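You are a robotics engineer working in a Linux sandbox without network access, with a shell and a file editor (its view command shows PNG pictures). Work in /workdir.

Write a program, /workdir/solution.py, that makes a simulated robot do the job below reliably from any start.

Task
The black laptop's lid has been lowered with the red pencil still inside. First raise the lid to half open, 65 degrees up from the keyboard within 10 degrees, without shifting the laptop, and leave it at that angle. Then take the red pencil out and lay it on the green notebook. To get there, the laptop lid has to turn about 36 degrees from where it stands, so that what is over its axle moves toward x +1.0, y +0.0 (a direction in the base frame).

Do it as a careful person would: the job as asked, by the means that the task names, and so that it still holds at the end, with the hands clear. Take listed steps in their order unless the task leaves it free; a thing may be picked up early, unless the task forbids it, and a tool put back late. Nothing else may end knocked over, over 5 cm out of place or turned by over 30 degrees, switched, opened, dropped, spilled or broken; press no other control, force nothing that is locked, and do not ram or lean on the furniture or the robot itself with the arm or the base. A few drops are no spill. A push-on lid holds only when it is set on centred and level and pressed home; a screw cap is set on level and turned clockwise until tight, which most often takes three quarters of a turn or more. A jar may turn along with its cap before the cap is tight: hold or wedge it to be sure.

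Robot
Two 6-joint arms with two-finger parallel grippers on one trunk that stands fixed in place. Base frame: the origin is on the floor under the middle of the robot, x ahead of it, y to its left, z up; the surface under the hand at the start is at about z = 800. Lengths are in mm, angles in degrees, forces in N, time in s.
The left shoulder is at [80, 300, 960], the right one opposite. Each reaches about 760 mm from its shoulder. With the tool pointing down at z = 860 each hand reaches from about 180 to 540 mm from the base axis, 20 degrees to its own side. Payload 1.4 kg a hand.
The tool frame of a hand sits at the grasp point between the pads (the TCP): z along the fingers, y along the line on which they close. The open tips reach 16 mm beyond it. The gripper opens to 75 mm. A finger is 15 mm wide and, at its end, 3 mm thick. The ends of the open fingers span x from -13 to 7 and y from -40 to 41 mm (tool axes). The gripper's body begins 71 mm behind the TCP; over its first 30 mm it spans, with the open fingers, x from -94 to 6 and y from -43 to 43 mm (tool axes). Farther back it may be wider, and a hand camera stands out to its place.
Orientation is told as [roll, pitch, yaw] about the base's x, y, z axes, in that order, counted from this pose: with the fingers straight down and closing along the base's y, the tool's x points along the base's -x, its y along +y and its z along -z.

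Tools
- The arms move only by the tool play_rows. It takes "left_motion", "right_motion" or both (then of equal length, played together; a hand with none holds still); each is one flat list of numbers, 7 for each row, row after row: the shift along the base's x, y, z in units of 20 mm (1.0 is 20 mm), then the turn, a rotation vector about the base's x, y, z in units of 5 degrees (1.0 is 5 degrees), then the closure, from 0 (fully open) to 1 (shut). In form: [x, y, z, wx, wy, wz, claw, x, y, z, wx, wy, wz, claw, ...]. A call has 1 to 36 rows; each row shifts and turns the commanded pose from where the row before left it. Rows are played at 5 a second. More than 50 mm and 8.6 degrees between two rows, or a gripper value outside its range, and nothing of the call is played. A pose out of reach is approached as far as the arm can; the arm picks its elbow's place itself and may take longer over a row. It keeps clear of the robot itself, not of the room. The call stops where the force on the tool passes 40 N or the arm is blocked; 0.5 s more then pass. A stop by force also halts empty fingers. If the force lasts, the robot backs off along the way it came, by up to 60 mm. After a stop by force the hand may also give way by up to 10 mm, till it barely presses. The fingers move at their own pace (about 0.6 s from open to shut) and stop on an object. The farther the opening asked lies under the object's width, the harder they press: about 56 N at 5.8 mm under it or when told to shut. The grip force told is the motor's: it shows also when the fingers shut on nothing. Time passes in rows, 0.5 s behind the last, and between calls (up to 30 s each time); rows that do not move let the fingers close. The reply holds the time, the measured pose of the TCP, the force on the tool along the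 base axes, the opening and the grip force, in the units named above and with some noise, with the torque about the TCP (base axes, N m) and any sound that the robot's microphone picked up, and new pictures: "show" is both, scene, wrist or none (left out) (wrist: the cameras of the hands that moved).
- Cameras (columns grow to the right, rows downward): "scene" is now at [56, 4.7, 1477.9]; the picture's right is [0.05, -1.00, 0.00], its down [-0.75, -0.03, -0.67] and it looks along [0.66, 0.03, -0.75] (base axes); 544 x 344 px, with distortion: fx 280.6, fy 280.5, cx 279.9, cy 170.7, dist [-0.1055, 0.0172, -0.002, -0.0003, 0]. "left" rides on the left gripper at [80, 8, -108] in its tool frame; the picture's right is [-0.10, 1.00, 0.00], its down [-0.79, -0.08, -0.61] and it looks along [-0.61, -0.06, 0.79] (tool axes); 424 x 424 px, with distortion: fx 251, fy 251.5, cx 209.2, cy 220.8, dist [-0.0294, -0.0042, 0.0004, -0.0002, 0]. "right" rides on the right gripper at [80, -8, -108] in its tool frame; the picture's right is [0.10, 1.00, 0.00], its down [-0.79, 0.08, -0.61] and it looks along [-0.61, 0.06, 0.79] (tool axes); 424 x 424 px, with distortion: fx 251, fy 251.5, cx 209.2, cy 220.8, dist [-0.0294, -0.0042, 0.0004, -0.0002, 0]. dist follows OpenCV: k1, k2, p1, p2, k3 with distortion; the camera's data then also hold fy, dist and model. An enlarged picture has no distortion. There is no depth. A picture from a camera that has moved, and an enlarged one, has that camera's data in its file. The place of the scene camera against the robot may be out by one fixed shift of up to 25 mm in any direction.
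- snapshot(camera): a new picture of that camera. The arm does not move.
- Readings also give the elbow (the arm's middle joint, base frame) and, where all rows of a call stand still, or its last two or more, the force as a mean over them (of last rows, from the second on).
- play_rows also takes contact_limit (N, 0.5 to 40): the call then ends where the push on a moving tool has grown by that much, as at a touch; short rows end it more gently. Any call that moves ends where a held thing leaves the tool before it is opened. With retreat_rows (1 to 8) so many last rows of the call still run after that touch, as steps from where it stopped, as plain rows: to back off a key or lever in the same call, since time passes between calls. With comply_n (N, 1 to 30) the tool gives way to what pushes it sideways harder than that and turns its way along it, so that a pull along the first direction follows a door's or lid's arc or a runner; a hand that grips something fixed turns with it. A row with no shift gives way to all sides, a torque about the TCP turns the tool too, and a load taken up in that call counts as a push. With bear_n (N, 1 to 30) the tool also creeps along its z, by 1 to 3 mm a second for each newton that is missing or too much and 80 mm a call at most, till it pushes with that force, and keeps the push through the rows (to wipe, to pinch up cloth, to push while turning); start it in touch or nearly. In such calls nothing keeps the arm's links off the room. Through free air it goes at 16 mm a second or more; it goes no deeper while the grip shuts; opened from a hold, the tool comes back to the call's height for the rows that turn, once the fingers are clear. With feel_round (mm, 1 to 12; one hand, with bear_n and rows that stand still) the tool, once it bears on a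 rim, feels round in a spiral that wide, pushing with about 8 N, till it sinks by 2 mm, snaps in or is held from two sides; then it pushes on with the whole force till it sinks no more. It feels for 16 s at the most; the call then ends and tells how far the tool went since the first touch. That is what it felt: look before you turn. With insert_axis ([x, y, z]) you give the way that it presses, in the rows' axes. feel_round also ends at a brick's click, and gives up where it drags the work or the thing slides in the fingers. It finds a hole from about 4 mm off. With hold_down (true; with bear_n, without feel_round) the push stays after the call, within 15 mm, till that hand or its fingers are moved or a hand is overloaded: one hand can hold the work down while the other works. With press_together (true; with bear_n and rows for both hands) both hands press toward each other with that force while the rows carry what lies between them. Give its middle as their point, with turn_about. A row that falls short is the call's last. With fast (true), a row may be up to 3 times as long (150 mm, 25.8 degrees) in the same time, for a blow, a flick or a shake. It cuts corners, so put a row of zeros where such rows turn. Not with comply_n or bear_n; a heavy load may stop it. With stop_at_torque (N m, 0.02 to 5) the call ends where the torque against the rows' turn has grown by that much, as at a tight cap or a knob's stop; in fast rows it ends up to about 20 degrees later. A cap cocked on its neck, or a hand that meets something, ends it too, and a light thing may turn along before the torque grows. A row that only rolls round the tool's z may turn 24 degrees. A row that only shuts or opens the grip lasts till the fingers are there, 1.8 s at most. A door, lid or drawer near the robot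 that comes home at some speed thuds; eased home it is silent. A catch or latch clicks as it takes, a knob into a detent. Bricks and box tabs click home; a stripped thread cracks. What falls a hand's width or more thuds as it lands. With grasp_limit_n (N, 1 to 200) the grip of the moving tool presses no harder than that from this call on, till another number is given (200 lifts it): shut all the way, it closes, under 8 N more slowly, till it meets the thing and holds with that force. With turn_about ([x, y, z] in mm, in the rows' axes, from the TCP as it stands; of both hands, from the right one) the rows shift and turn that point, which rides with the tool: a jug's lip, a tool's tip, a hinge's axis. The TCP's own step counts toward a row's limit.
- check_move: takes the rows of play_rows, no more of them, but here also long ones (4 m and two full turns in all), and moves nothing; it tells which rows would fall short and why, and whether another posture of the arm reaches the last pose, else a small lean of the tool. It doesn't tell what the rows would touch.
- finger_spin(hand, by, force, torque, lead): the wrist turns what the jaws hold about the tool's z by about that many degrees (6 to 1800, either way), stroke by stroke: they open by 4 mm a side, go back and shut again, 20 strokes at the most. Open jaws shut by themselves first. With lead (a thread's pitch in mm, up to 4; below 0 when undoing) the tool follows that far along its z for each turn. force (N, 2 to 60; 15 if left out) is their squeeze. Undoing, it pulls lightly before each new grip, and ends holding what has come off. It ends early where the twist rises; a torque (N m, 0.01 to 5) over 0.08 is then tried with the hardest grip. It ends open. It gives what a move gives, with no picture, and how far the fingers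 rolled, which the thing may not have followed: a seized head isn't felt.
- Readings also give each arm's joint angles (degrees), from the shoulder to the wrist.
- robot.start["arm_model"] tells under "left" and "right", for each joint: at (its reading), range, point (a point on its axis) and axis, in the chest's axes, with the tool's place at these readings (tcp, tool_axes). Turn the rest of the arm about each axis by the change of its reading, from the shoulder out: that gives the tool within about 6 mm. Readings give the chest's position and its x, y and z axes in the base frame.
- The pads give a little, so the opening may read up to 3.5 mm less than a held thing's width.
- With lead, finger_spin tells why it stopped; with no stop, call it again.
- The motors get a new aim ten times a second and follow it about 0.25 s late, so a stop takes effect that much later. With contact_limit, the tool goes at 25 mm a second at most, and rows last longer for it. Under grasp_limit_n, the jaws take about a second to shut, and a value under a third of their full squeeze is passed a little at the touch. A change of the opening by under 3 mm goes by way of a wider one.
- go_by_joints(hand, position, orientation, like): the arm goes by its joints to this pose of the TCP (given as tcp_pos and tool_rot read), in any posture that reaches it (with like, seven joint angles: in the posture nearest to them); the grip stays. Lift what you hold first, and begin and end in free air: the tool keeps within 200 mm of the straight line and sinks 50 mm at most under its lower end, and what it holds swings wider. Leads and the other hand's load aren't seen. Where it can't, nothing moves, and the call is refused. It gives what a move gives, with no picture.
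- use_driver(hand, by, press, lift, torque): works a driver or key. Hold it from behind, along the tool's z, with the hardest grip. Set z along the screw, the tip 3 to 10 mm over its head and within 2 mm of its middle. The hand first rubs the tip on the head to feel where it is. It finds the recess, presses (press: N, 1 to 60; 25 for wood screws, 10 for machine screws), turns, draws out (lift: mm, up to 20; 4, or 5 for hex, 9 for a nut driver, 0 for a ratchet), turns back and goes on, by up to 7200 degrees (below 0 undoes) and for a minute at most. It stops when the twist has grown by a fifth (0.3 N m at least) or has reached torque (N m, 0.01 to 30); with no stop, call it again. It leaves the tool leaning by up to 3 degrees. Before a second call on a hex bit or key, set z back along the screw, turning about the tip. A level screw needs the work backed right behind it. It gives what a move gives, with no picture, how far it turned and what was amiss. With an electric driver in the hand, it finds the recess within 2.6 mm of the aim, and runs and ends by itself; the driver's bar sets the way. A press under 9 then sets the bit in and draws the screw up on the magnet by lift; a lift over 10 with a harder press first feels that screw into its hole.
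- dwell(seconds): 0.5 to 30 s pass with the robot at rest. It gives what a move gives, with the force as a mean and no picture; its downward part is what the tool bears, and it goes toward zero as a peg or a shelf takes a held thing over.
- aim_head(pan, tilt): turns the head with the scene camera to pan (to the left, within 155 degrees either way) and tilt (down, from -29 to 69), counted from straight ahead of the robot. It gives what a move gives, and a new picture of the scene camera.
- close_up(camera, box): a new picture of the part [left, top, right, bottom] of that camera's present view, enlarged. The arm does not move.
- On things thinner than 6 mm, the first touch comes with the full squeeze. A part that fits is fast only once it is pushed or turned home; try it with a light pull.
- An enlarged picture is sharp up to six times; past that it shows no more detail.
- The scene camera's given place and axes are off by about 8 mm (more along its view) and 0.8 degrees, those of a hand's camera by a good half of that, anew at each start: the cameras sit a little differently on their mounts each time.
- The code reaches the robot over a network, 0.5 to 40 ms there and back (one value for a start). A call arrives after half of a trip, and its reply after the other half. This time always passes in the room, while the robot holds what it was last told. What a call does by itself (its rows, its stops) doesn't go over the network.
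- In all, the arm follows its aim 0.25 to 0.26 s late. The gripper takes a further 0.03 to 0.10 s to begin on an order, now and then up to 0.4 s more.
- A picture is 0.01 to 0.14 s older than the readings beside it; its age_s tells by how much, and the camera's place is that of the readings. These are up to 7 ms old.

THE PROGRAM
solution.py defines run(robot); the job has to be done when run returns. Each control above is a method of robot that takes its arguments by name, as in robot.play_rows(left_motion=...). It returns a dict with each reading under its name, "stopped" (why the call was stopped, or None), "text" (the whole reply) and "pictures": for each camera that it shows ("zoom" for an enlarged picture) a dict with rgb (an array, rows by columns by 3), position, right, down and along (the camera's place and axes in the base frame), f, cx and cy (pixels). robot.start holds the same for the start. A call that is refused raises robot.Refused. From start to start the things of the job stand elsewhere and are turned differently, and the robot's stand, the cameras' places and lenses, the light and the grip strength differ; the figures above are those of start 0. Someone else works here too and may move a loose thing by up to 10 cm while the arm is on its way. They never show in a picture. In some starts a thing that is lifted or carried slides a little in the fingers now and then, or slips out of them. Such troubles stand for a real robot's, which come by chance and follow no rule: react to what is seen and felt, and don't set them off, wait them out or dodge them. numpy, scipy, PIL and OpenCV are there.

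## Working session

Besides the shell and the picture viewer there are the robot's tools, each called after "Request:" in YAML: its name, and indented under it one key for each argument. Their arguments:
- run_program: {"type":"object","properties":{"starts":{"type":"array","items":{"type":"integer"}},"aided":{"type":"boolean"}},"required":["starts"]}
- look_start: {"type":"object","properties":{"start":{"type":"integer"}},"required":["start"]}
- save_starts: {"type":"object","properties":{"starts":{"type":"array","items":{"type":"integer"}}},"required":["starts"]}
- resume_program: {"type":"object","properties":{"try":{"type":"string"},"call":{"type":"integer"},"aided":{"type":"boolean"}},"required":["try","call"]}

Start 0 reads:
t: 0.0
left_tcp_pos: [398.2, 298.4, 885.5]
left_tool_rot: [-0.4, -0.3, -0.4]
left_ft_force: [-0.5, -0.1, -0.4]
left_moment: [0.0, -0.03, -0.02]
left_opening: 74.9
left_gripper_force: 0.0
left_joint angles: [0.1, 26.7, 0.0, 93.1, 59.9, 89.6, -0.3]
left_elbow: [198.9, 300.8, 1198.2]
right_tcp_pos: [302.6, -302.2, 884.7]
right_tool_rot: [-0.4, 0.7, 0.0]
right_ft_force: [0.1, -0.6, 0.3]
right_moment: [-0.01, -0.01, 0.0]
right_opening: 75.2
right_gripper_force: 0.0
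right_joint angles: [-0.2, 8.0, 0.0, 118.4, 54.3, 90.4, -0.2]
right_elbow: [117.9, -299.3, 1221.8]
chest position: [0.1, 0.1, 960.0]
chest axes: [[1.0, 0.0, 0.0], [0.0, 1.0, 0.0], [0.0, 0.0, 1.0]]
head pan, tilt: [2.6, 48.3]
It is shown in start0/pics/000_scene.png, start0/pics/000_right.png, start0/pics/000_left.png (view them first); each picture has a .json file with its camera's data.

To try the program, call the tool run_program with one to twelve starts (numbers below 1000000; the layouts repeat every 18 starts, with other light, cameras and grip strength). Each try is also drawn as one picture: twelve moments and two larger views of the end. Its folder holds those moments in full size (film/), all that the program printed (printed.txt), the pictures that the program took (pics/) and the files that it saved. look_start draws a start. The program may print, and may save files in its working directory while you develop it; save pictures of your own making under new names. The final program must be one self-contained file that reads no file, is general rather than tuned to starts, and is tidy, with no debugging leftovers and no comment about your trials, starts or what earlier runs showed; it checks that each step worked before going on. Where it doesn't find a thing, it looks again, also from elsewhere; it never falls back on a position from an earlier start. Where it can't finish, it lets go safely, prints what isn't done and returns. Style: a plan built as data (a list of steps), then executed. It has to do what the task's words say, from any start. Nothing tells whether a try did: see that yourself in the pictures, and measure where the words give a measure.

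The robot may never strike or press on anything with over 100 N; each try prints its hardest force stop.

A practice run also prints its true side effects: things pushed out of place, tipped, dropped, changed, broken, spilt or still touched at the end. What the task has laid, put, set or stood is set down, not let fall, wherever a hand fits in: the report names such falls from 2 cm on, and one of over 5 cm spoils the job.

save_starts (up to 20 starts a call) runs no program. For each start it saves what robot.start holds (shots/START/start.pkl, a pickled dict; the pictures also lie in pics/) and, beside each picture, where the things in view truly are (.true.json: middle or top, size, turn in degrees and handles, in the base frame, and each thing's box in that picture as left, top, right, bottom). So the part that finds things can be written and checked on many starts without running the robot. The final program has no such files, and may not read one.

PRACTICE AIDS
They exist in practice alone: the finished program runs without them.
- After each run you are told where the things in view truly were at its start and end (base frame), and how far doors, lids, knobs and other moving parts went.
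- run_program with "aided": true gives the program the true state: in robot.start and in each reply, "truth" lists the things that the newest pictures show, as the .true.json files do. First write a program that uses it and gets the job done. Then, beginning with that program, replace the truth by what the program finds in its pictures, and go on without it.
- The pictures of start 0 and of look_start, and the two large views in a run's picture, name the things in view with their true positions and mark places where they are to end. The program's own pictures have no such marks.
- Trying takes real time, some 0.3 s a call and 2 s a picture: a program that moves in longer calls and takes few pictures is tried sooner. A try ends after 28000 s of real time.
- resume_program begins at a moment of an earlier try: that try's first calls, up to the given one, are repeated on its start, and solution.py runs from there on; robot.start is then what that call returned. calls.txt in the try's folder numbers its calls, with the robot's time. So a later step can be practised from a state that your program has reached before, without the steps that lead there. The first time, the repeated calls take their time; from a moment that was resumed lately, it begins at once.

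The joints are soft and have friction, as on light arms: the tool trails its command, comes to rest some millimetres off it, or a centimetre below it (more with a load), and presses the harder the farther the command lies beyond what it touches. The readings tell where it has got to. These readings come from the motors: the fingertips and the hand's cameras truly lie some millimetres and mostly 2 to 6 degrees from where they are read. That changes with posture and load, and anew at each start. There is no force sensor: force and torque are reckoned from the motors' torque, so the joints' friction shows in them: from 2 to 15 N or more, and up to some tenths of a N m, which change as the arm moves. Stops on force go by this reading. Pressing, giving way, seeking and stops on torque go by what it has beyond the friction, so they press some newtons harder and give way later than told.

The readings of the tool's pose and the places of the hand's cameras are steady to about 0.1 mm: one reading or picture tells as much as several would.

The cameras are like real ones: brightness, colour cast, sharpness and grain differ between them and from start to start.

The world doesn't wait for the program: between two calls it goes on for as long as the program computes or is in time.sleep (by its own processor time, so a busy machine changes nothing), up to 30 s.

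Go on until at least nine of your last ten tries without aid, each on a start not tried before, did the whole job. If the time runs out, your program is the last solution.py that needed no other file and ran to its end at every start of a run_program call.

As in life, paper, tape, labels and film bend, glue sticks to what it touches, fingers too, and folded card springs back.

```bash
cd /workdir; ls -laR . | head -50; cat start0/pics/*.json; nproc; python3 -c "import cv2,scipy,numpy;print(cv2.__version__,scipy.__version__,numpy.__version__)"; pip list 2>/dev/null | head -50
```

```text
.:
total 16
drwxr-xr-x  4 agent agent 4096 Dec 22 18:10 .
drwxr-xr-x 22 root  root  4096 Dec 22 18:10 ..
drwxr-xr-x  2 agent agent 4096 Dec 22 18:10 pics
drwxr-xr-x  3 agent agent 4096 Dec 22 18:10 start0

./pics:
total 8
drwxr-xr-x 2 agent agent 4096 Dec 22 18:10 .
drwxr-xr-x 4 agent agent 4096 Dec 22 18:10 ..

./start0:
total 12
drwxr-xr-x 3 agent agent 4096 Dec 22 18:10 .
drwxr-xr-x 4 agent agent 4096 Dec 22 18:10 ..
drwxr-xr-x 2 agent agent 4096 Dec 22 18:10 pics

./start0/pics:
total 684
drwxr-xr-x 2 agent agent   4096 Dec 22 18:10 .
drwxr-xr-x 3 agent agent   4096 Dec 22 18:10 ..
-rw-r--r-- 1 agent agent    275 Jan  1  1970 000_left.json
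-rw-r--r-- 1 agent agent 203595 Jan  1  1970 000_left.png
-rw-r--r-- 1 agent agent    277 Jan  1  1970 000_right.json
-rw-r--r-- 1 agent agent 214062 Jan  1  1970 000_right.png
-rw-r--r-- 1 agent agent    270 Jan  1  1970 000_scene.json
-rw-r--r-- 1 agent agent 257803 Jan  1  1970 000_scene.png
{"position": [317.4, 307.4, 992.3], "right": [0.103, 0.9947, -0.0077], "down": [0.7835, -0.0764, 0.6168], "along": [0.6129, -0.0696, -0.7871], "f": 251.0, "cx": 209.2, "cy": 220.8, "fy": 251.5, "dist": [-0.0294, -0.0042, 0.0004, -0.0002, 0], "model": "radial", "age_s": 0.04}{"position": [224.2, -309.5, 993.4], "right": [-0.0983, 0.9951, -0.0072], "down": [0.7939, 0.0828, 0.6025], "along": [0.6002, 0.0535, -0.7981], "f": 251.0, "cx": 209.2, "cy": 220.8, "fy": 251.5, "dist": [-0.0294, -0.0042, 0.0004, -0.0002, 0], "model": "radial", "age_s": 0.028}{"position": [56.0, 4.7, 1477.9], "right": [0.0453, -0.999, 0.0], "down": [-0.7461, -0.0338, -0.665], "along": [0.6643, 0.0301, -0.7469], "f": 280.6, "cx": 279.9, "cy": 170.7, "fy": 280.5, "dist": [-0.1055, 0.0172, -0.002, -0.0003, 0], "model": "radial", "age_s": 0.045}2
4.12.0 1.16.1 2.3.5
```

View /workdir/start0/pics/000_scene.png

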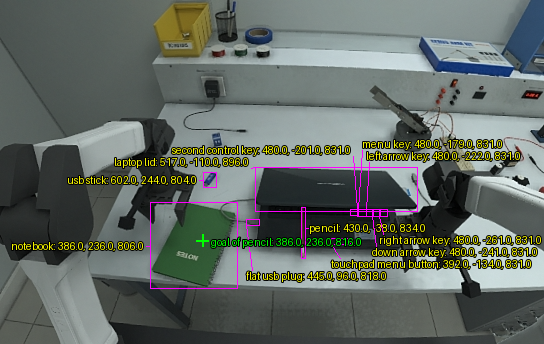

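View /workdir/start0/pics/000_right.png

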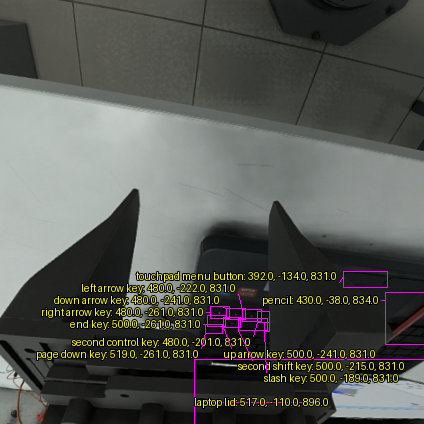

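View /workdir/start0/pics/000_left.png

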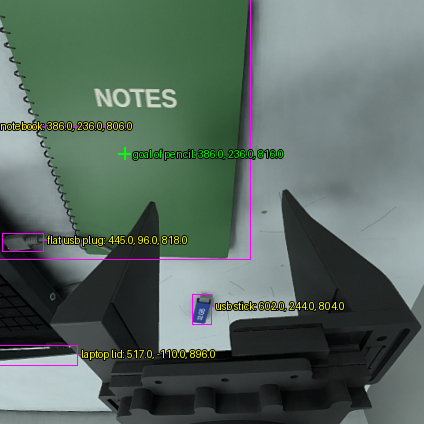

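Request:
save_starts:
  starts: [0,1,2,3,4,5,6,7,8,9,10,11,12,13,14,15,16,17]

```text
shots/0: start.pkl, pics/000_scene.true.json, pics/000_right.true.json, pics/000_left.true.json
shots/1: start.pkl, pics/000_scene.true.json, pics/000_right.true.json, pics/000_left.true.json
shots/2: start.pkl, pics/000_scene.true.json, pics/000_right.true.json, pics/000_left.true.json
shots/3: start.pkl, pics/000_scene.true.json, pics/000_right.true.json, pics/000_left.true.json
shots/4: start.pkl, pics/000_scene.true.json, pics/000_right.true.json, pics/000_left.true.json
shots/5: start.pkl, pics/000_scene.true.json, pics/000_right.true.json, pics/000_left.true.json
shots/6: start.pkl, pics/000_scene.true.json, pics/000_right.true.json, pics/000_left.true.json
shots/7: start.pkl, pics/000_scene.true.json, pics/000_right.true.json, pics/000_left.true.json
shots/8: start.pkl, pics/000_scene.true.json, pics/000_right.true.json, pics/000_left.true.json
shots/9: start.pkl, pics/000_scene.true.json, pics/000_right.true.json, pics/000_left.true.json
shots/10: start.pkl, pics/000_scene.true.json, pics/000_right.true.json, pics/000_left.true.json
shots/11: start.pkl, pics/000_scene.true.json, pics/000_right.true.json, pics/000_left.true.json
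shots/12: start.pkl, pics/000_scene.true.json, pics/000_right.true.json, pics/000_left.true.json
shots/13: start.pkl, pics/000_scene.true.json, pics/000_right.true.json, pics/000_left.true.json
shots/14: start.pkl, pics/000_scene.true.json, pics/000_right.true.json, pics/000_left.true.json
shots/15: start.pkl, pics/000_scene.true.json, pics/000_right.true.json, pics/000_left.true.json
shots/16: start.pkl, pics/000_scene.true.json, pics/000_right.true.json, pics/000_left.true.json
shots/17: start.pkl, pics/000_scene.true.json, pics/000_right.true.json, pics/000_left.true.json
```

```bash
cd /workdir; ls shots/0 shots/0/pics; cat shots/0/pics/000_scene.true.json; echo; python3 -c "
import pickle,numpy as np
d=pickle.load(open('shots/0/start.pkl','rb'))
for k,v in d.items():
    if k=='pictures':
        for c,p in v.items(): print(c,{a:(b if a!='rgb' else b.shape) for a,b in p.items()})
    else: print(k,':',v)
"
```

```text
shots/0:
pics
start.pkl

shots/0/pics:
000_left.json
000_left.png
000_left.true.json
000_right.json
000_right.png
000_right.true.json
000_scene.json
000_scene.png
000_scene.true.json
{"time_s": 0.0, "things": [{"name": "laptop lid", "centre": [517.0, -110.0, 896.0], "handles": [[418.0, -109.0, 950.0]], "moves": "turns", "axis": [0.0, 1.0, -0.01], "pivot": [620.0, -110.0, 829.0], "now": 29.0, "shut_open": [0.0, 130.0], "box": [255, 167, 417, 211]}, {"name": "pencil", "centre": [430.0, -38.0, 834.0], "size": [172.0, 8.0, 8.0], "yaw": 0.0, "tilt": 9, "foot_top_z": [829.0, 840.0], "box": [301, 207, 305, 258]}, {"name": "notebook", "centre": [386.0, 236.0, 806.0], "size": [155.0, 210.0, 13.0], "yaw": 79.0, "tilt": 0, "foot_top_z": [800.0, 813.0], "box": [150, 202, 237, 288]}, {"name": "right arrow key", "centre": [480.0, -261.0, 831.0], "handles": [[480.0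, -261.0, 832.0]], "moves": "slides", "axis": [0.01, -0.01, -1.0], "now": -0.0, "shut_open": [0.0, 2.0], "box": [379, 209, 387, 216]}, {"name": "down arrow key", "centre": [480.0, -241.0, 831.0], "handles": [[480.0, -241.0, 832.0]], "moves": "slides", "axis": [0.01, -0.01, -1.0], "now": -0.0, "shut_open": [0.0, 2.0], "box": [372, 209, 380, 216]}, {"name": "touchpad menu button", "centre": [392.0, -134.0, 831.0], "handles": [[392.0, -134.0, 832.0]], "moves": "slides", "axis": [0.01, -0.01, -1.0], "now": -0.0, "shut_open": [0.0, 1.0], "box": [331, 238, 350, 244]}, {"name": "left arrow key", "centre": [480.0, -222.0, 831.0], "handles": [[480.0, -222.0, 832.0]], "moves": "slides", "axis": [0.01, -0.01, -1.0], "now": -0.0, "shut_open": [0.0, 2.0], "box": [366, 209, 373, 216]}, {"name": "end key", "centre": [500.0, -261.0, 831.0], "handles": [[500.0, -261.0, 833.0]], "moves": "slides", "axis": [0.01, -0.01, -1.0], "now": -0.0, "shut_open": [0.0, 2.0]}, {"name": "second control key", "centre": [480.0, -201.0, 831.0], "handles": [[480.0, -201.0, 832.0]], "moves": "slides", "axis": [0.01, -0.01, -1.0], "now": -0.0, "shut_open": [0.0, 2.0], "box": [357, 209, 366, 216]}, {"name": "up arrow key", "centre": [500.0, -241.0, 831.0], "handles": [[500.0, -241.0, 832.0]], "moves": "slides", "axis": [0.01, -0.01, -1.0], "now": -0.0, "shut_open": [0.0, 2.0]}, {"name": "flat usb plug", "centre": [445.0, 96.0, 818.0], "size": [16.0, 8.0, 36.0], "yaw": 180.0, "tilt": 90, "foot_top_z": [813.0, 822.0], "box": [246, 219, 259, 225]}, {"name": "second shift key", "centre": [500.0, -215.0, 831.0], "handles": [[500.0, -215.0, 832.0]], "moves": "slides", "axis": [0.01, -0.01, -1.0], "now": -0.0, "shut_open": [0.0, 2.0]}, {"name": "menu key", "centre": [480.0, -179.0, 831.0], "handles": [[480.0, -179.0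, 832.0]], "moves": "slides", "axis": [0.01, -0.01, -1.0], "now": -0.0, "shut_open": [0.0, 2.0], "box": [350, 209, 358, 215]}, {"name": "usb stick", "centre": [602.0, 244.0, 804.0], "size": [18.0, 9.0, 46.0], "yaw": -110.0, "tilt": 90, "foot_top_z": [800.0, 809.0], "box": [203, 172, 216, 187]}, {"name": "page down key", "centre": [519.0, -261.0, 831.0], "handles": [[519.0, -261.0, 833.0]], "moves": "slides", "axis": [0.01, -0.01, -1.0], "now": -0.0, "shut_open": [0.0, 2.0]}, {"name": "slash key", "centre": [500.0, -189.0, 831.0], "handles": [[500.0, -189.0, 832.0]], "moves": "slides", "axis": [0.01, -0.01, -1.0], "now": -0.0, "shut_open": [0.0, 2.0]}]}
stopped : None
text : t: 0.0
left_tcp_pos: [398.2, 298.4, 885.5]
left_tool_rot: [-0.4, -0.3, -0.4]
left_ft_force: [-0.5, -0.1, -0.4]
left_moment: [0.0, -0.03, -0.02]
left_opening: 74.9
left_gripper_force: 0.0
left_joint angles: [0.1, 26.7, 0.0, 93.1, 59.9, 89.6, -0.3]
left_elbow: [198.9, 300.8, 1198.2]
right_tcp_pos: [302.6, -302.2, 884.7]
right_tool_rot: [-0.4, 0.7, 0.0]
right_ft_force: [0.1, -0.6, 0.3]
right_moment: [-0.01, -0.01, 0.0]
right_opening: 75.2
right_gripper_force: 0.0
right_joint angles: [-0.2, 8.0, 0.0, 118.4, 54.3, 90.4, -0.2]
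right_elbow: [117.9, -299.3, 1221.8]
chest position: [0.1, 0.1, 960.0]
chest axes: [[1.0, 0.0, 0.0], [0.0, 1.0, 0.0], [0.0, 0.0, 1.0]]
head pan, tilt: [2.6, 48.3]
t : 0.0
left_tcp_pos : [398.2, 298.4, 885.5]
left_tool_rot : [-0.4, -0.3, -0.4]
left_ft_force : [-0.5, -0.1, -0.4]
left_moment : [0.0, -0.03, -0.02]
left_opening : 74.9
left_gripper_force : 0.0
left_joint angles : [0.1, 26.7, 0.0, 93.1, 59.9, 89.6, -0.3]
left_elbow : [198.9, 300.8, 1198.2]
right_tcp_pos : [302.6, -302.2, 884.7]
right_tool_rot : [-0.4, 0.7, 0.0]
right_ft_force : [0.1, -0.6, 0.3]
right_moment : [-0.01, -0.01, 0.0]
right_opening : 75.2
right_gripper_force : 0.0
right_joint angles : [-0.2, 8.0, 0.0, 118.4, 54.3, 90.4, -0.2]
right_elbow : [117.9, -299.3, 1221.8]
chest position : [0.1, 0.1, 960.0]
chest axes : [[1.0, 0.0, 0.0], [0.0, 1.0, 0.0], [0.0, 0.0, 1.0]]
head pan, tilt : [2.6, 48.3]
scene {'position': array([  56. ,    4.7, 1477.9]), 'right': array([ 0.0453, -0.999 ,  0.    ]), 'down': array([-0.7461, -0.0338, -0.665 ]), 'along': array([ 0.6643,  0.0301, -0.7469]), 'f': 280.6, 'cx': 279.9, 'cy': 170.7, 'fy': 280.5, 'dist': array([-0.1055,  0.0172, -0.002 , -0.0003,  0.    ]), 'model': 'radial', 'age_s': 0.045, 'rgb': (344, 544, 3)}
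right {'position': array([ 224.2, -309.5,  993.4]), 'right': array([-0.0983,  0.9951, -0.0072]), 'down': array([0.7939, 0.0828, 0.6025]), 'along': array([ 0.6002,  0.0535, -0.7981]), 'f': 251.0, 'cx': 209.2, 'cy': 220.8, 'fy': 251.5, 'dist': array([-0.0294, -0.0042,  0.0004, -0.0002,  0.    ]), 'model': 'radial', 'age_s': 0.028, 'rgb': (424, 424, 3)}
left {'position': array([317.4, 307.4, 992.3]), 'right': array([ 0.103 ,  0.9947, -0.0077]), 'down': array([ 0.7835, -0.0764,  0.6168]), 'along': array([ 0.6129, -0.0696, -0.7871]), 'f': 251.0, 'cx': 209.2, 'cy': 220.8, 'fy': 251.5, 'dist': array([-0.0294, -0.0042,  0.0004, -0.0002,  0.    ]), 'model': 'radial', 'age_s': 0.04, 'rgb': (424, 424, 3)}
arm_model : {'left': {'at': [0.1, 26.7, 0.0, 93.12, 59.9, 89.62, -0.27], 'range': [[-148.0, 173.0], [-88.0, 118.0], [0.0, 0.0], [2.0, 175.0], [-88.0, 88.0], [2.0, 178.0], [-118.0, 118.0]], 'point': [[60.0, 300.0, -40.9], [80.0, 299.9, 0.0], [80.0, 299.9, 0.0], [198.6, 299.7, 235.9], [441.0, 299.3, 166.1], [480.9, 299.2, 92.3], [441.5, 299.1, 56.8]], 'axis': [[0.0, 0.0, -1.0], [0.0018, 1.0, 0.0], [0.0, 0.0, 0.0], [0.0018, 1.0, 0.0], [0.0018, 1.0, 0.0], [1.0, -0.0018, 0.0049], [-0.0049, 0.0067, 1.0]], 'slides': [False, False, False, False, False, False, False], 'tcp': [398.2, 298.5, -74.5], 'tool_axes': [[-1.0, 0.0066, -0.0049], [0.0066, 1.0, -0.0067], [0.0049, -0.0067, -1.0]]}, 'right': {'at': [-0.21, 8.01, 0.0, 118.39, 54.27, 90.4, -0.19], 'range': [[-148.0, 173.0], [-88.0, 118.0], [0.0, 0.0], [2.0, 175.0], [-88.0, 88.0], [2.0, 178.0], [-118.0, 118.0]], 'point': [[60.0, -300.0, -40.9], [80.0, -300.0, 0.0], [80.0, -300.0, 0.0], [116.8, -300.2, 261.4], [349.6, -301.0, 164.3], [388.2, -301.2, 89.9], [348.3, -301.3, 55.0]], 'axis': [[0.0, 0.0, 1.0], [0.0037, 1.0, 0.0], [0.0, 0.0, 0.0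], [0.0037, 1.0, 0.0], [0.0037, 1.0, 0.0], [-0.9999, 0.0037, 0.0117], [-0.0117, -0.007, -0.9999]], 'slides': [False, False, False, False, False, False, False], 'tcp': [302.8, -302.2, -75.4], 'tool_axes': [[-0.9999, 0.0003, 0.0117], [0.0003, 1.0, -0.007], [-0.0117, -0.007, -0.9999]]}}
```

```bash
cd /workdir; mkdir -p w; cat > w/mont.py <<'E'
import pickle,numpy as np,cv2,sys
def load(s): return pickle.load(open(f'/workdir/shots/{s}/start.pkl','rb'))
for g in range(2):
    ims=[]
    for s in range(g*9,g*9+9):
        im=load(s)['pictures']['scene']['rgb'][:,:,::-1].copy()
        cv2.putText(im,str(s),(5,20),0,.7,(0,255,255),2); ims.append(im)
    cv2.imwrite(f'/workdir/w/m{g}.png',np.vstack([np.hstack(ims[i:i+3]) for i in (0,3,6)]))
E
python3 w/mont.py
```

```text
(no output)
```

View /workdir/w/m0.png

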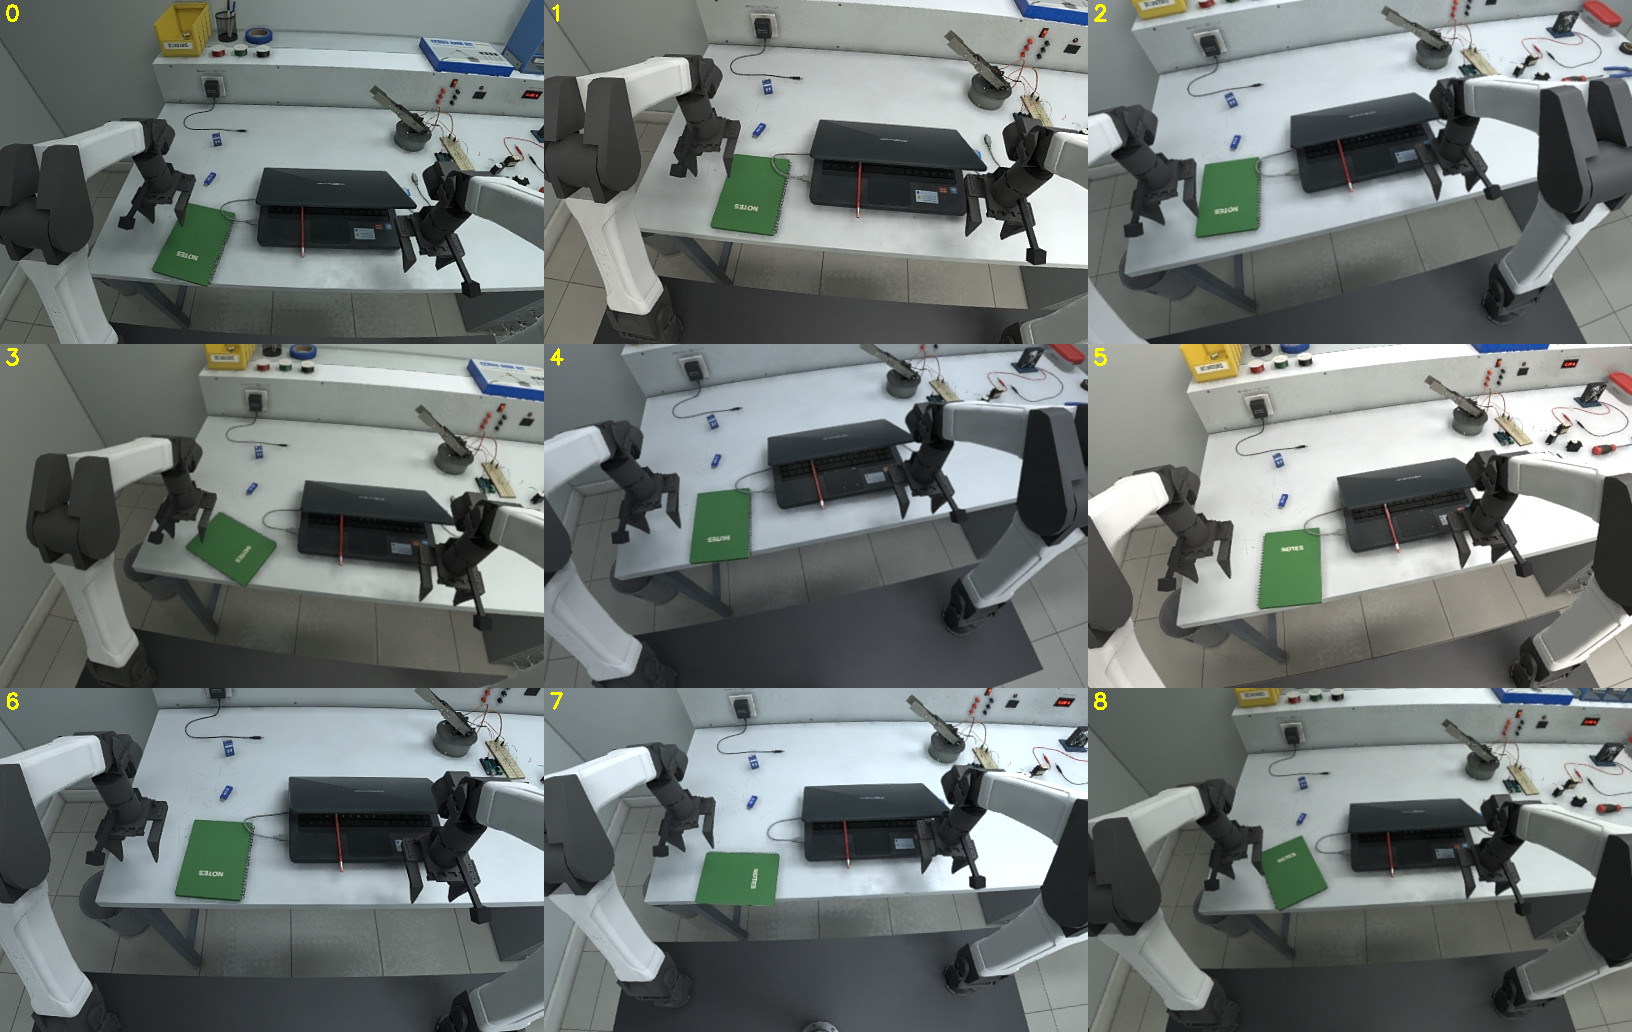

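View /workdir/w/m1.png

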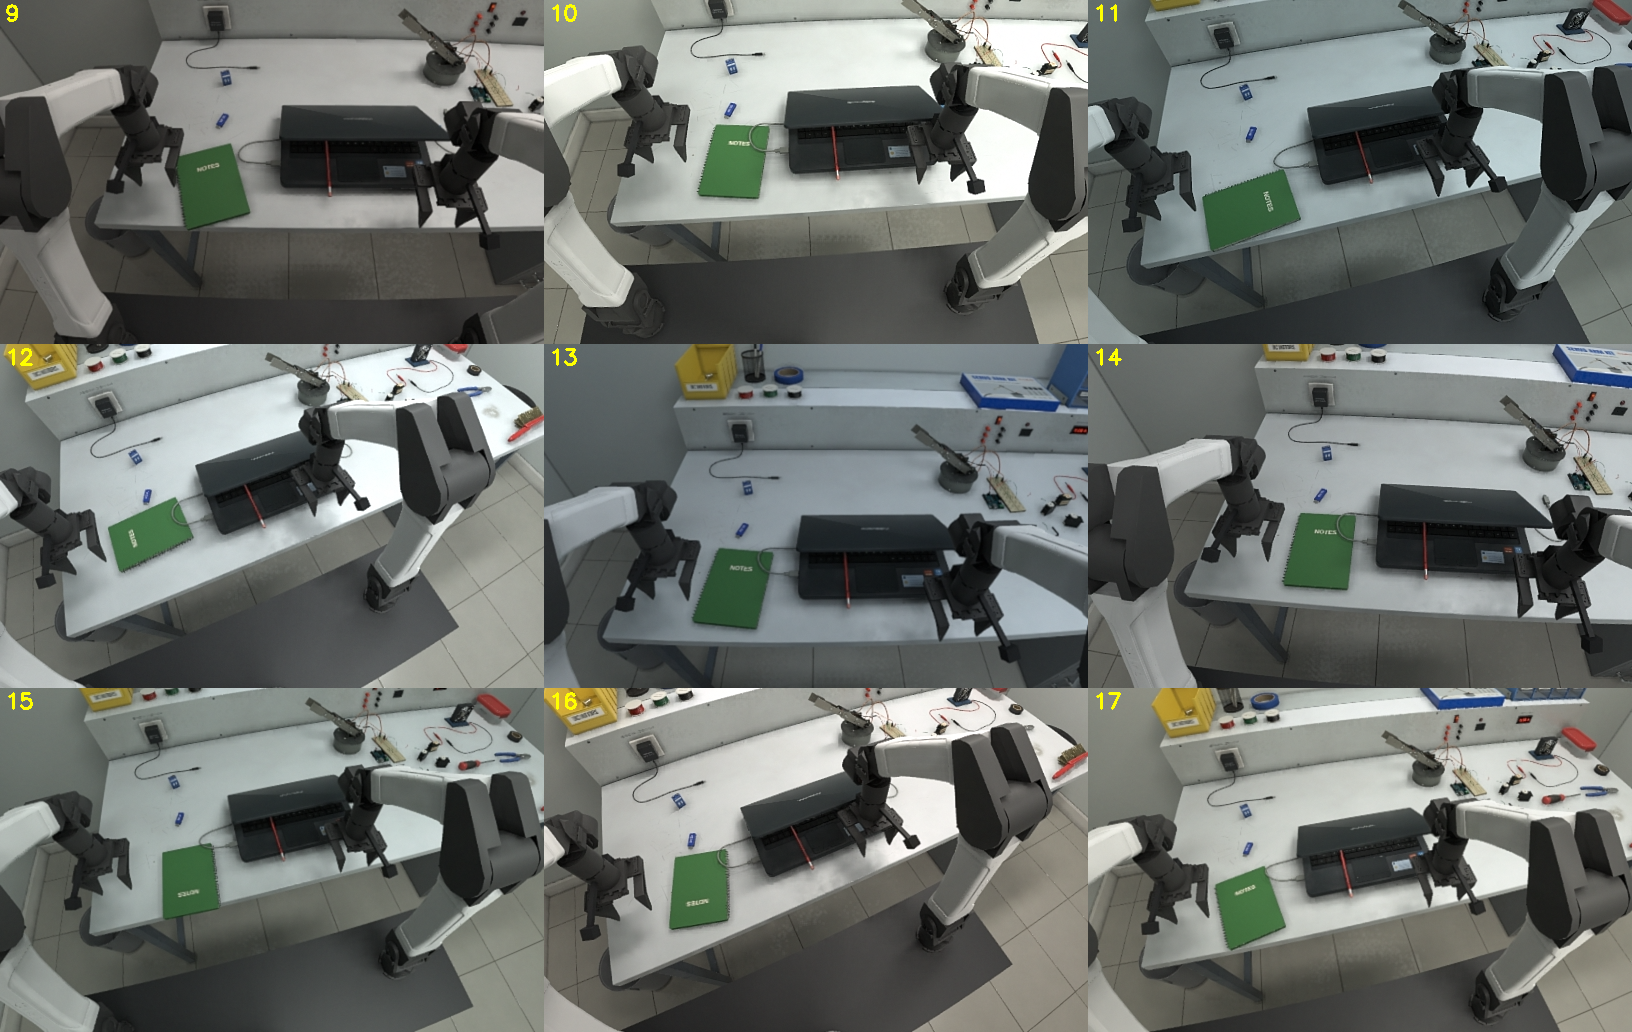

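```bash
cd /workdir; cat > w/tab.py <<'E'
import json,pickle,numpy as np
for s in range(18):
    T={}
    for c in ('scene','left','right'):
        for t in json.load(open(f'shots/{s}/pics/000_{c}.true.json'))['things']: T[t['name']]=t
    d=pickle.load(open(f'shots/{s}/start.pkl','rb'))
    l=T['laptop lid'];p=T['pencil'];n=T['notebook']
    print(s,'lid',l['centre'],'h',l['handles'],'piv',l['pivot'],'ax',l['axis'],l['now'],'| pen',p['centre'],p['yaw'],p['tilt'],p['foot_top_z'],'| nb',n['centre'],n['yaw'],n['foot_top_z'])
    print('     ',d['left_tcp_pos'],d['right_tcp_pos'],d['head pan, tilt'],d['pictures']['scene']['position'],d['pictures']['scene']['f'],d['pictures']['left']['f'],d['chest position'], [ (k,v['centre']) for k,v in T.items() if 'key' not in k and k not in('laptop lid','pencil','notebook')])
E
python3 w/tab.py
```

```text
0 lid [517.0, -110.0, 896.0] h [[418.0, -109.0, 950.0]] piv [620.0, -110.0, 829.0] ax [0.0, 1.0, -0.01] 29.0 | pen [430.0, -38.0, 834.0] 0.0 9 [829.0, 840.0] | nb [386.0, 236.0, 806.0] 79.0 [800.0, 813.0]
      [398.2, 298.4, 885.5] [302.6, -302.2, 884.7] [2.6, 48.3] [  56.     4.7 1477.9] 280.6 251.0 [0.1, 0.1, 960.0] [('touchpad menu button', [392.0, -134.0, 831.0]), ('flat usb plug', [445.0, 96.0, 818.0]), ('usb stick', [602.0, 244.0, 804.0])]
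1 lid [517.0, -110.0, 896.0] h [[418.0, -109.0, 950.0]] piv [620.0, -110.0, 829.0] ax [0.0, 1.0, -0.01] 29.0 | pen [430.0, -38.0, 834.0] 0.0 9 [829.0, 840.0] | nb [400.0, 216.0, 806.0] 88.0 [800.0, 813.0]
      [399.2, 300.1, 885.8] [305.3, -302.0, 884.5] [5.3, 56.3] [  44.1    8.2 1464.5] 316.6 251.0 [0.0, 0.0, 960.1] [('touchpad menu button', [392.0, -134.0, 831.0]), ('flat usb plug', [445.0, 96.0, 818.0]), ('usb stick', [602.0, 244.0, 804.0])]
2 lid [567.0, -160.0, 897.0] h [[469.0, -159.0, 951.0]] piv [670.0, -160.0, 829.0] ax [0.0, 1.0, -0.01] 29.2 | pen [479.0, -88.0, 834.0] 0.0 9 [829.0, 840.0] | nb [477.0, 209.0, 806.0] 85.0 [800.0, 813.0]
      [397.8, 298.9, 885.5] [308.3, -301.6, 884.7] [-15.2, 56.7] [  40.7  -23.5 1463.8] 308.0 251.0 [-0.0, -0.1, 960.1] [('touchpad menu button', [442.0, -184.0, 831.0]), ('touchpad click button', [442.0, -136.0, 830.0]), ('touchpad', [479.0, -160.0, 830.0])]
3 lid [567.0, -160.0, 896.0] h [[468.0, -159.0, 950.0]] piv [670.0, -160.0, 829.0] ax [0.0, 1.0, -0.01] 29.0 | pen [480.0, -88.0, 834.0] 0.0 9 [829.0, 840.0] | nb [431.0, 207.0, 806.0] 155.0 [800.0, 813.0]
      [397.3, 303.3, 885.7] [306.5, -300.3, 884.4] [8.3, 52.4] [  49.4   13.8 1470.8] 283.7 251.0 [-0.1, -0.1, 960.1] [('touchpad menu button', [442.0, -184.0, 831.0]), ('touchpad click button', [442.0, -136.0, 830.0]), ('touchpad', [479.0, -160.0, 830.0])]
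4 lid [567.0, -160.0, 897.0] h [[469.0, -159.0, 951.0]] piv [670.0, -160.0, 829.0] ax [0.0, 1.0, -0.01] 29.2 | pen [479.0, -88.0, 834.0] 0.0 9 [829.0, 840.0] | nb [422.0, 179.0, 806.0] 85.0 [800.0, 813.0]
      [397.3, 301.1, 885.4] [306.5, -300.4, 884.6] [-11.7, 60.1] [  36.4  -17.  1458.6] 279.7 251.0 [0.0, 0.1, 959.9] [('touchpad menu button', [442.0, -184.0, 831.0]), ('touchpad click button', [442.0, -136.0, 830.0]), ('touchpad', [479.0, -160.0, 830.0])]
5 lid [567.0, -210.0, 896.0] h [[468.0, -209.0, 950.0]] piv [670.0, -210.0, 829.0] ax [0.0, 1.0, -0.01] 29.0 | pen [480.0, -138.0, 834.0] 0.0 9 [829.0, 840.0] | nb [430.0, 135.0, 806.0] -95.0 [800.0, 813.0]
      [398.3, 299.1, 885.0] [306.8, -298.0, 884.6] [-12.7, 53.4] [  46.6  -20.9 1469.2] 291.8 251.0 [0.0, -0.1, 960.2] [('touchpad menu button', [442.0, -234.0, 831.0]), ('touchpad click button', [442.0, -186.0, 830.0]), ('touchpad', [479.0, -210.0, 830.0]), ('space bar', [530.0, -198.0, 830.0])]
6 lid [567.0, -210.0, 896.0] h [[468.0, -209.0, 950.0]] piv [670.0, -210.0, 829.0] ax [0.0, 1.0, -0.01] 29.0 | pen [480.0, -138.0, 834.0] 0.0 9 [829.0, 840.0] | nb [445.0, 146.0, 806.0] 86.0 [800.0, 813.0]
      [399.9, 299.9, 885.6] [306.8, -302.0, 884.4] [0.0, 59.3] [  39.6    0.  1459.9] 326.9 251.0 [-0.0, -0.1, 960.0] [('touchpad menu button', [442.0, -234.0, 831.0]), ('touchpad click button', [442.0, -186.0, 830.0]), ('touchpad', [479.0, -210.0, 830.0])]
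7 lid [517.0, -160.0, 896.0] h [[418.0, -159.0, 950.0]] piv [620.0, -160.0, 829.0] ax [0.0, 1.0, -0.01] 29.0 | pen [430.0, -88.0, 834.0] 0.0 9 [829.0, 840.0] | nb [342.0, 208.0, 806.0] 176.0 [800.0, 813.0]
      [398.7, 300.4, 886.0] [306.9, -302.6, 884.7] [-1.6, 61.9] [  35.1   -2.3 1456.1] 260.3 251.0 [0.0, 0.0, 959.9] [('touchpad menu button', [392.0, -184.0, 831.0]), ('touchpad click button', [392.0, -136.0, 830.0]), ('touchpad', [429.0, -160.0, 830.0])]
8 lid [567.0, -160.0, 896.0] h [[468.0, -159.0, 950.0]] piv [670.0, -160.0, 829.0] ax [0.0, 1.0, -0.01] 29.0 | pen [480.0, -88.0, 834.0] 0.0 9 [829.0, 840.0] | nb [447.0, 209.0, 806.0] -65.0 [800.0, 813.0]
      [393.6, 299.7, 891.3] [305.6, -300.1, 884.7] [-3.4, 56.4] [  44.    -5.4 1464.3] 262.0 251.0 [0.0, -0.1, 959.8] [('touchpad menu button', [442.0, -184.0, 831.0]), ('touchpad click button', [442.0, -136.0, 830.0]), ('touchpad', [479.0, -160.0, 830.0])]
9 lid [567.0, -160.0, 896.0] h [[468.0, -159.0, 950.0]] piv [670.0, -160.0, 829.0] ax [0.0, 1.0, -0.01] 29.0 | pen [480.0, -88.0, 834.0] 0.0 9 [829.0, 840.0] | nb [440.0, 200.0, 806.0] -72.0 [800.0, 813.0]
      [397.7, 299.0, 886.4] [306.1, -301.4, 884.3] [0.3, 56.8] [4.3700e+01 6.0000e-01 1.4638e+03] 316.6 251.0 [0.0, -0.1, 960.0] [('touchpad menu button', [442.0, -184.0, 831.0]), ('touchpad click button', [442.0, -136.0, 830.0]), ('touchpad', [479.0, -160.0, 830.0])]
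10 lid [517.0, -160.0, 897.0] h [[419.0, -159.0, 951.0]] piv [620.0, -160.0, 829.0] ax [0.0, 1.0, -0.01] 29.2 | pen [429.0, -88.0, 834.0] 0.0 9 [829.0, 840.0] | nb [434.0, 169.0, 806.0] -96.0 [800.0, 813.0]
      [395.7, 300.2, 893.1] [306.9, -300.3, 884.7] [-3.8, 61.3] [  35.9   -5.4 1457. ] 303.2 251.0 [0.0, -0.2, 960.2] [('touchpad menu button', [392.0, -184.0, 831.0]), ('touchpad click button', [392.0, -136.0, 830.0]), ('touchpad', [429.0, -160.0, 830.0])]
11 lid [567.0, -210.0, 896.0] h [[468.0, -209.0, 950.0]] piv [670.0, -210.0, 829.0] ax [0.0, 1.0, -0.01] 29.0 | pen [480.0, -138.0, 834.0] 0.0 9 [829.0, 840.0] | nb [416.0, 158.0, 806.0] -171.0 [800.0, 813.0]
      [398.1, 298.7, 886.6] [308.7, -303.0, 885.4] [-14.6, 55.9] [  42.1  -23.  1465.1] 308.3 251.0 [0.1, 0.1, 960.1] [('touchpad menu button', [442.0, -234.0, 831.0]), ('touchpad click button', [442.0, -186.0, 830.0]), ('touchpad', [479.0, -210.0, 830.0])]
12 lid [517.0, -210.0, 897.0] h [[419.0, -209.0, 951.0]] piv [620.0, -210.0, 829.0] ax [0.0, 1.0, -0.01] 29.2 | pen [430.0, -138.0, 834.0] 0.0 9 [829.0, 840.0] | nb [470.0, 159.0, 806.0] 6.0 [800.0, 813.0]
      [398.9, 297.4, 886.1] [308.6, -299.9, 884.8] [-24.4, 60.0] [  30.8  -34.8 1458.8] 264.9 251.0 [-0.0, 0.1, 960.0] [('touchpad menu button', [392.0, -234.0, 831.0]), ('touchpad click button', [392.0, -186.0, 830.0]), ('touchpad', [429.0, -210.0, 830.0]), ('space bar', [480.0, -198.0, 830.0])]
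13 lid [567.0, -160.0, 897.0] h [[469.0, -159.0, 951.0]] piv [670.0, -160.0, 829.0] ax [0.0, 1.0, -0.01] 29.2 | pen [479.0, -88.0, 834.0] 0.0 9 [829.0, 840.0] | nb [470.0, 184.0, 806.0] -96.0 [800.0, 813.0]
      [396.7, 298.7, 884.8] [306.5, -298.5, 884.4] [-0.9, 46.3] [  58.8   -1.6 1481.7] 315.8 251.0 [-0.1, -0.0, 960.0] [('touchpad menu button', [442.0, -184.0, 831.0]), ('touchpad click button', [442.0, -136.0, 830.0]), ('touchpad', [479.0, -160.0, 830.0])]
14 lid [567.0, -160.0, 897.0] h [[469.0, -159.0, 951.0]] piv [670.0, -160.0, 829.0] ax [0.0, 1.0, -0.01] 29.2 | pen [479.0, -88.0, 834.0] 0.0 9 [829.0, 840.0] | nb [474.0, 164.0, 806.0] -89.0 [800.0, 813.0]
      [398.4, 299.1, 886.2] [303.2, -302.1, 884.7] [3.9, 51.6] [  51.2    6.7 1472.2] 317.5 251.0 [0.1, -0.0, 960.1] [('touchpad menu button', [442.0, -184.0, 831.0]), ('touchpad click button', [442.0, -136.0, 830.0]), ('touchpad', [479.0, -160.0, 830.0])]
15 lid [567.0, -210.0, 896.0] h [[468.0, -209.0, 950.0]] piv [670.0, -210.0, 829.0] ax [0.0, 1.0, -0.01] 29.0 | pen [480.0, -138.0, 834.0] 0.0 9 [829.0, 840.0] | nb [421.0, 129.0, 806.0] 88.0 [800.0, 813.0]
      [398.3, 302.1, 886.7] [306.4, -302.1, 884.7] [-15.0, 60.0] [  35.6  -21.8 1458.9] 260.4 251.0 [-0.0, -0.0, 960.2] [('touchpad menu button', [442.0, -234.0, 831.0]), ('touchpad click button', [442.0, -186.0, 830.0]), ('touchpad', [479.0, -210.0, 830.0]), ('space bar', [530.0, -198.0, 830.0])]
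16 lid [517.0, -210.0, 897.0] h [[419.0, -209.0, 951.0]] piv [620.0, -210.0, 829.0] ax [0.0, 1.0, -0.01] 29.2 | pen [429.0, -138.0, 834.0] 0.0 9 [829.0, 840.0] | nb [437.0, 152.0, 806.0] 75.0 [800.0, 813.0]
      [397.6, 297.7, 886.3] [308.2, -300.4, 885.0] [-25.4, 61.6] [  27.7  -35.  1456.5] 264.9 251.0 [-0.0, -0.2, 959.9] [('touchpad menu button', [392.0, -234.0, 831.0]), ('touchpad click button', [392.0, -186.0, 830.0]), ('touchpad', [429.0, -210.0, 830.0]), ('space bar', [480.0, -198.0, 830.0])]
17 lid [567.0, -160.0, 896.0] h [[468.0, -159.0, 950.0]] piv [670.0, -160.0, 829.0] ax [0.0, 1.0, -0.01] 29.0 | pen [480.0, -88.0, 834.0] 0.0 9 [829.0, 840.0] | nb [447.0, 192.0, 806.0] -77.0 [800.0, 813.0]
      [398.2, 303.1, 886.6] [306.4, -300.1, 884.4] [-13.9, 53.4] [  46.1  -22.9 1469.2] 275.3 251.0 [-0.2, 0.2, 960.0] [('touchpad menu button', [442.0, -184.0, 831.0]), ('touchpad click button', [442.0, -136.0, 830.0]), ('touchpad', [479.0, -160.0, 830.0]), ('space bar', [530.0, -148.0, 830.0]), ('laptop', [549.0, -160.0, 817.0]), ('flat usb plug', [495.0, 46.0, 818.0])]
```

Request:
look_start:
  start: 1

```text
t: 0.0
left_tcp_pos: [399.2, 300.1, 885.8]
left_tool_rot: [-0.3, -0.6, -0.1]
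left_ft_force: [-0.2, -0.3, 0.4]
left_moment: [0.0, -0.02, -0.04]
left_opening: 75.1
left_gripper_force: 0.0
left_joint angles: [-0.1, 26.6, 0.0, 93.1, 59.7, 89.7, -0.3]
left_elbow: [197.2, 298.2, 1196.3]
right_tcp_pos: [305.3, -302.0, 884.5]
right_tool_rot: [-0.3, 0.0, 0.0]
right_ft_force: [-0.1, -0.6, 0.1]
right_moment: [-0.01, 0.03, 0.0]
right_opening: 75.1
right_gripper_force: 0.0
right_joint angles: [-0.3, 7.9, 0.0, 118.4, 53.7, 90.3, -0.3]
right_elbow: [117.2, -299.0, 1221.0]
chest position: [0.0, 0.0, 960.1]
chest axes: [[1.0, 0.0, 0.0], [0.0, 1.0, 0.0], [0.0, 0.0, 1.0]]
head pan, tilt: [5.3, 56.3]
pictures: runs/002_start1/pics/000_scene.png, runs/002_start1/pics/000_right.png, runs/002_start1/pics/000_left.png
```

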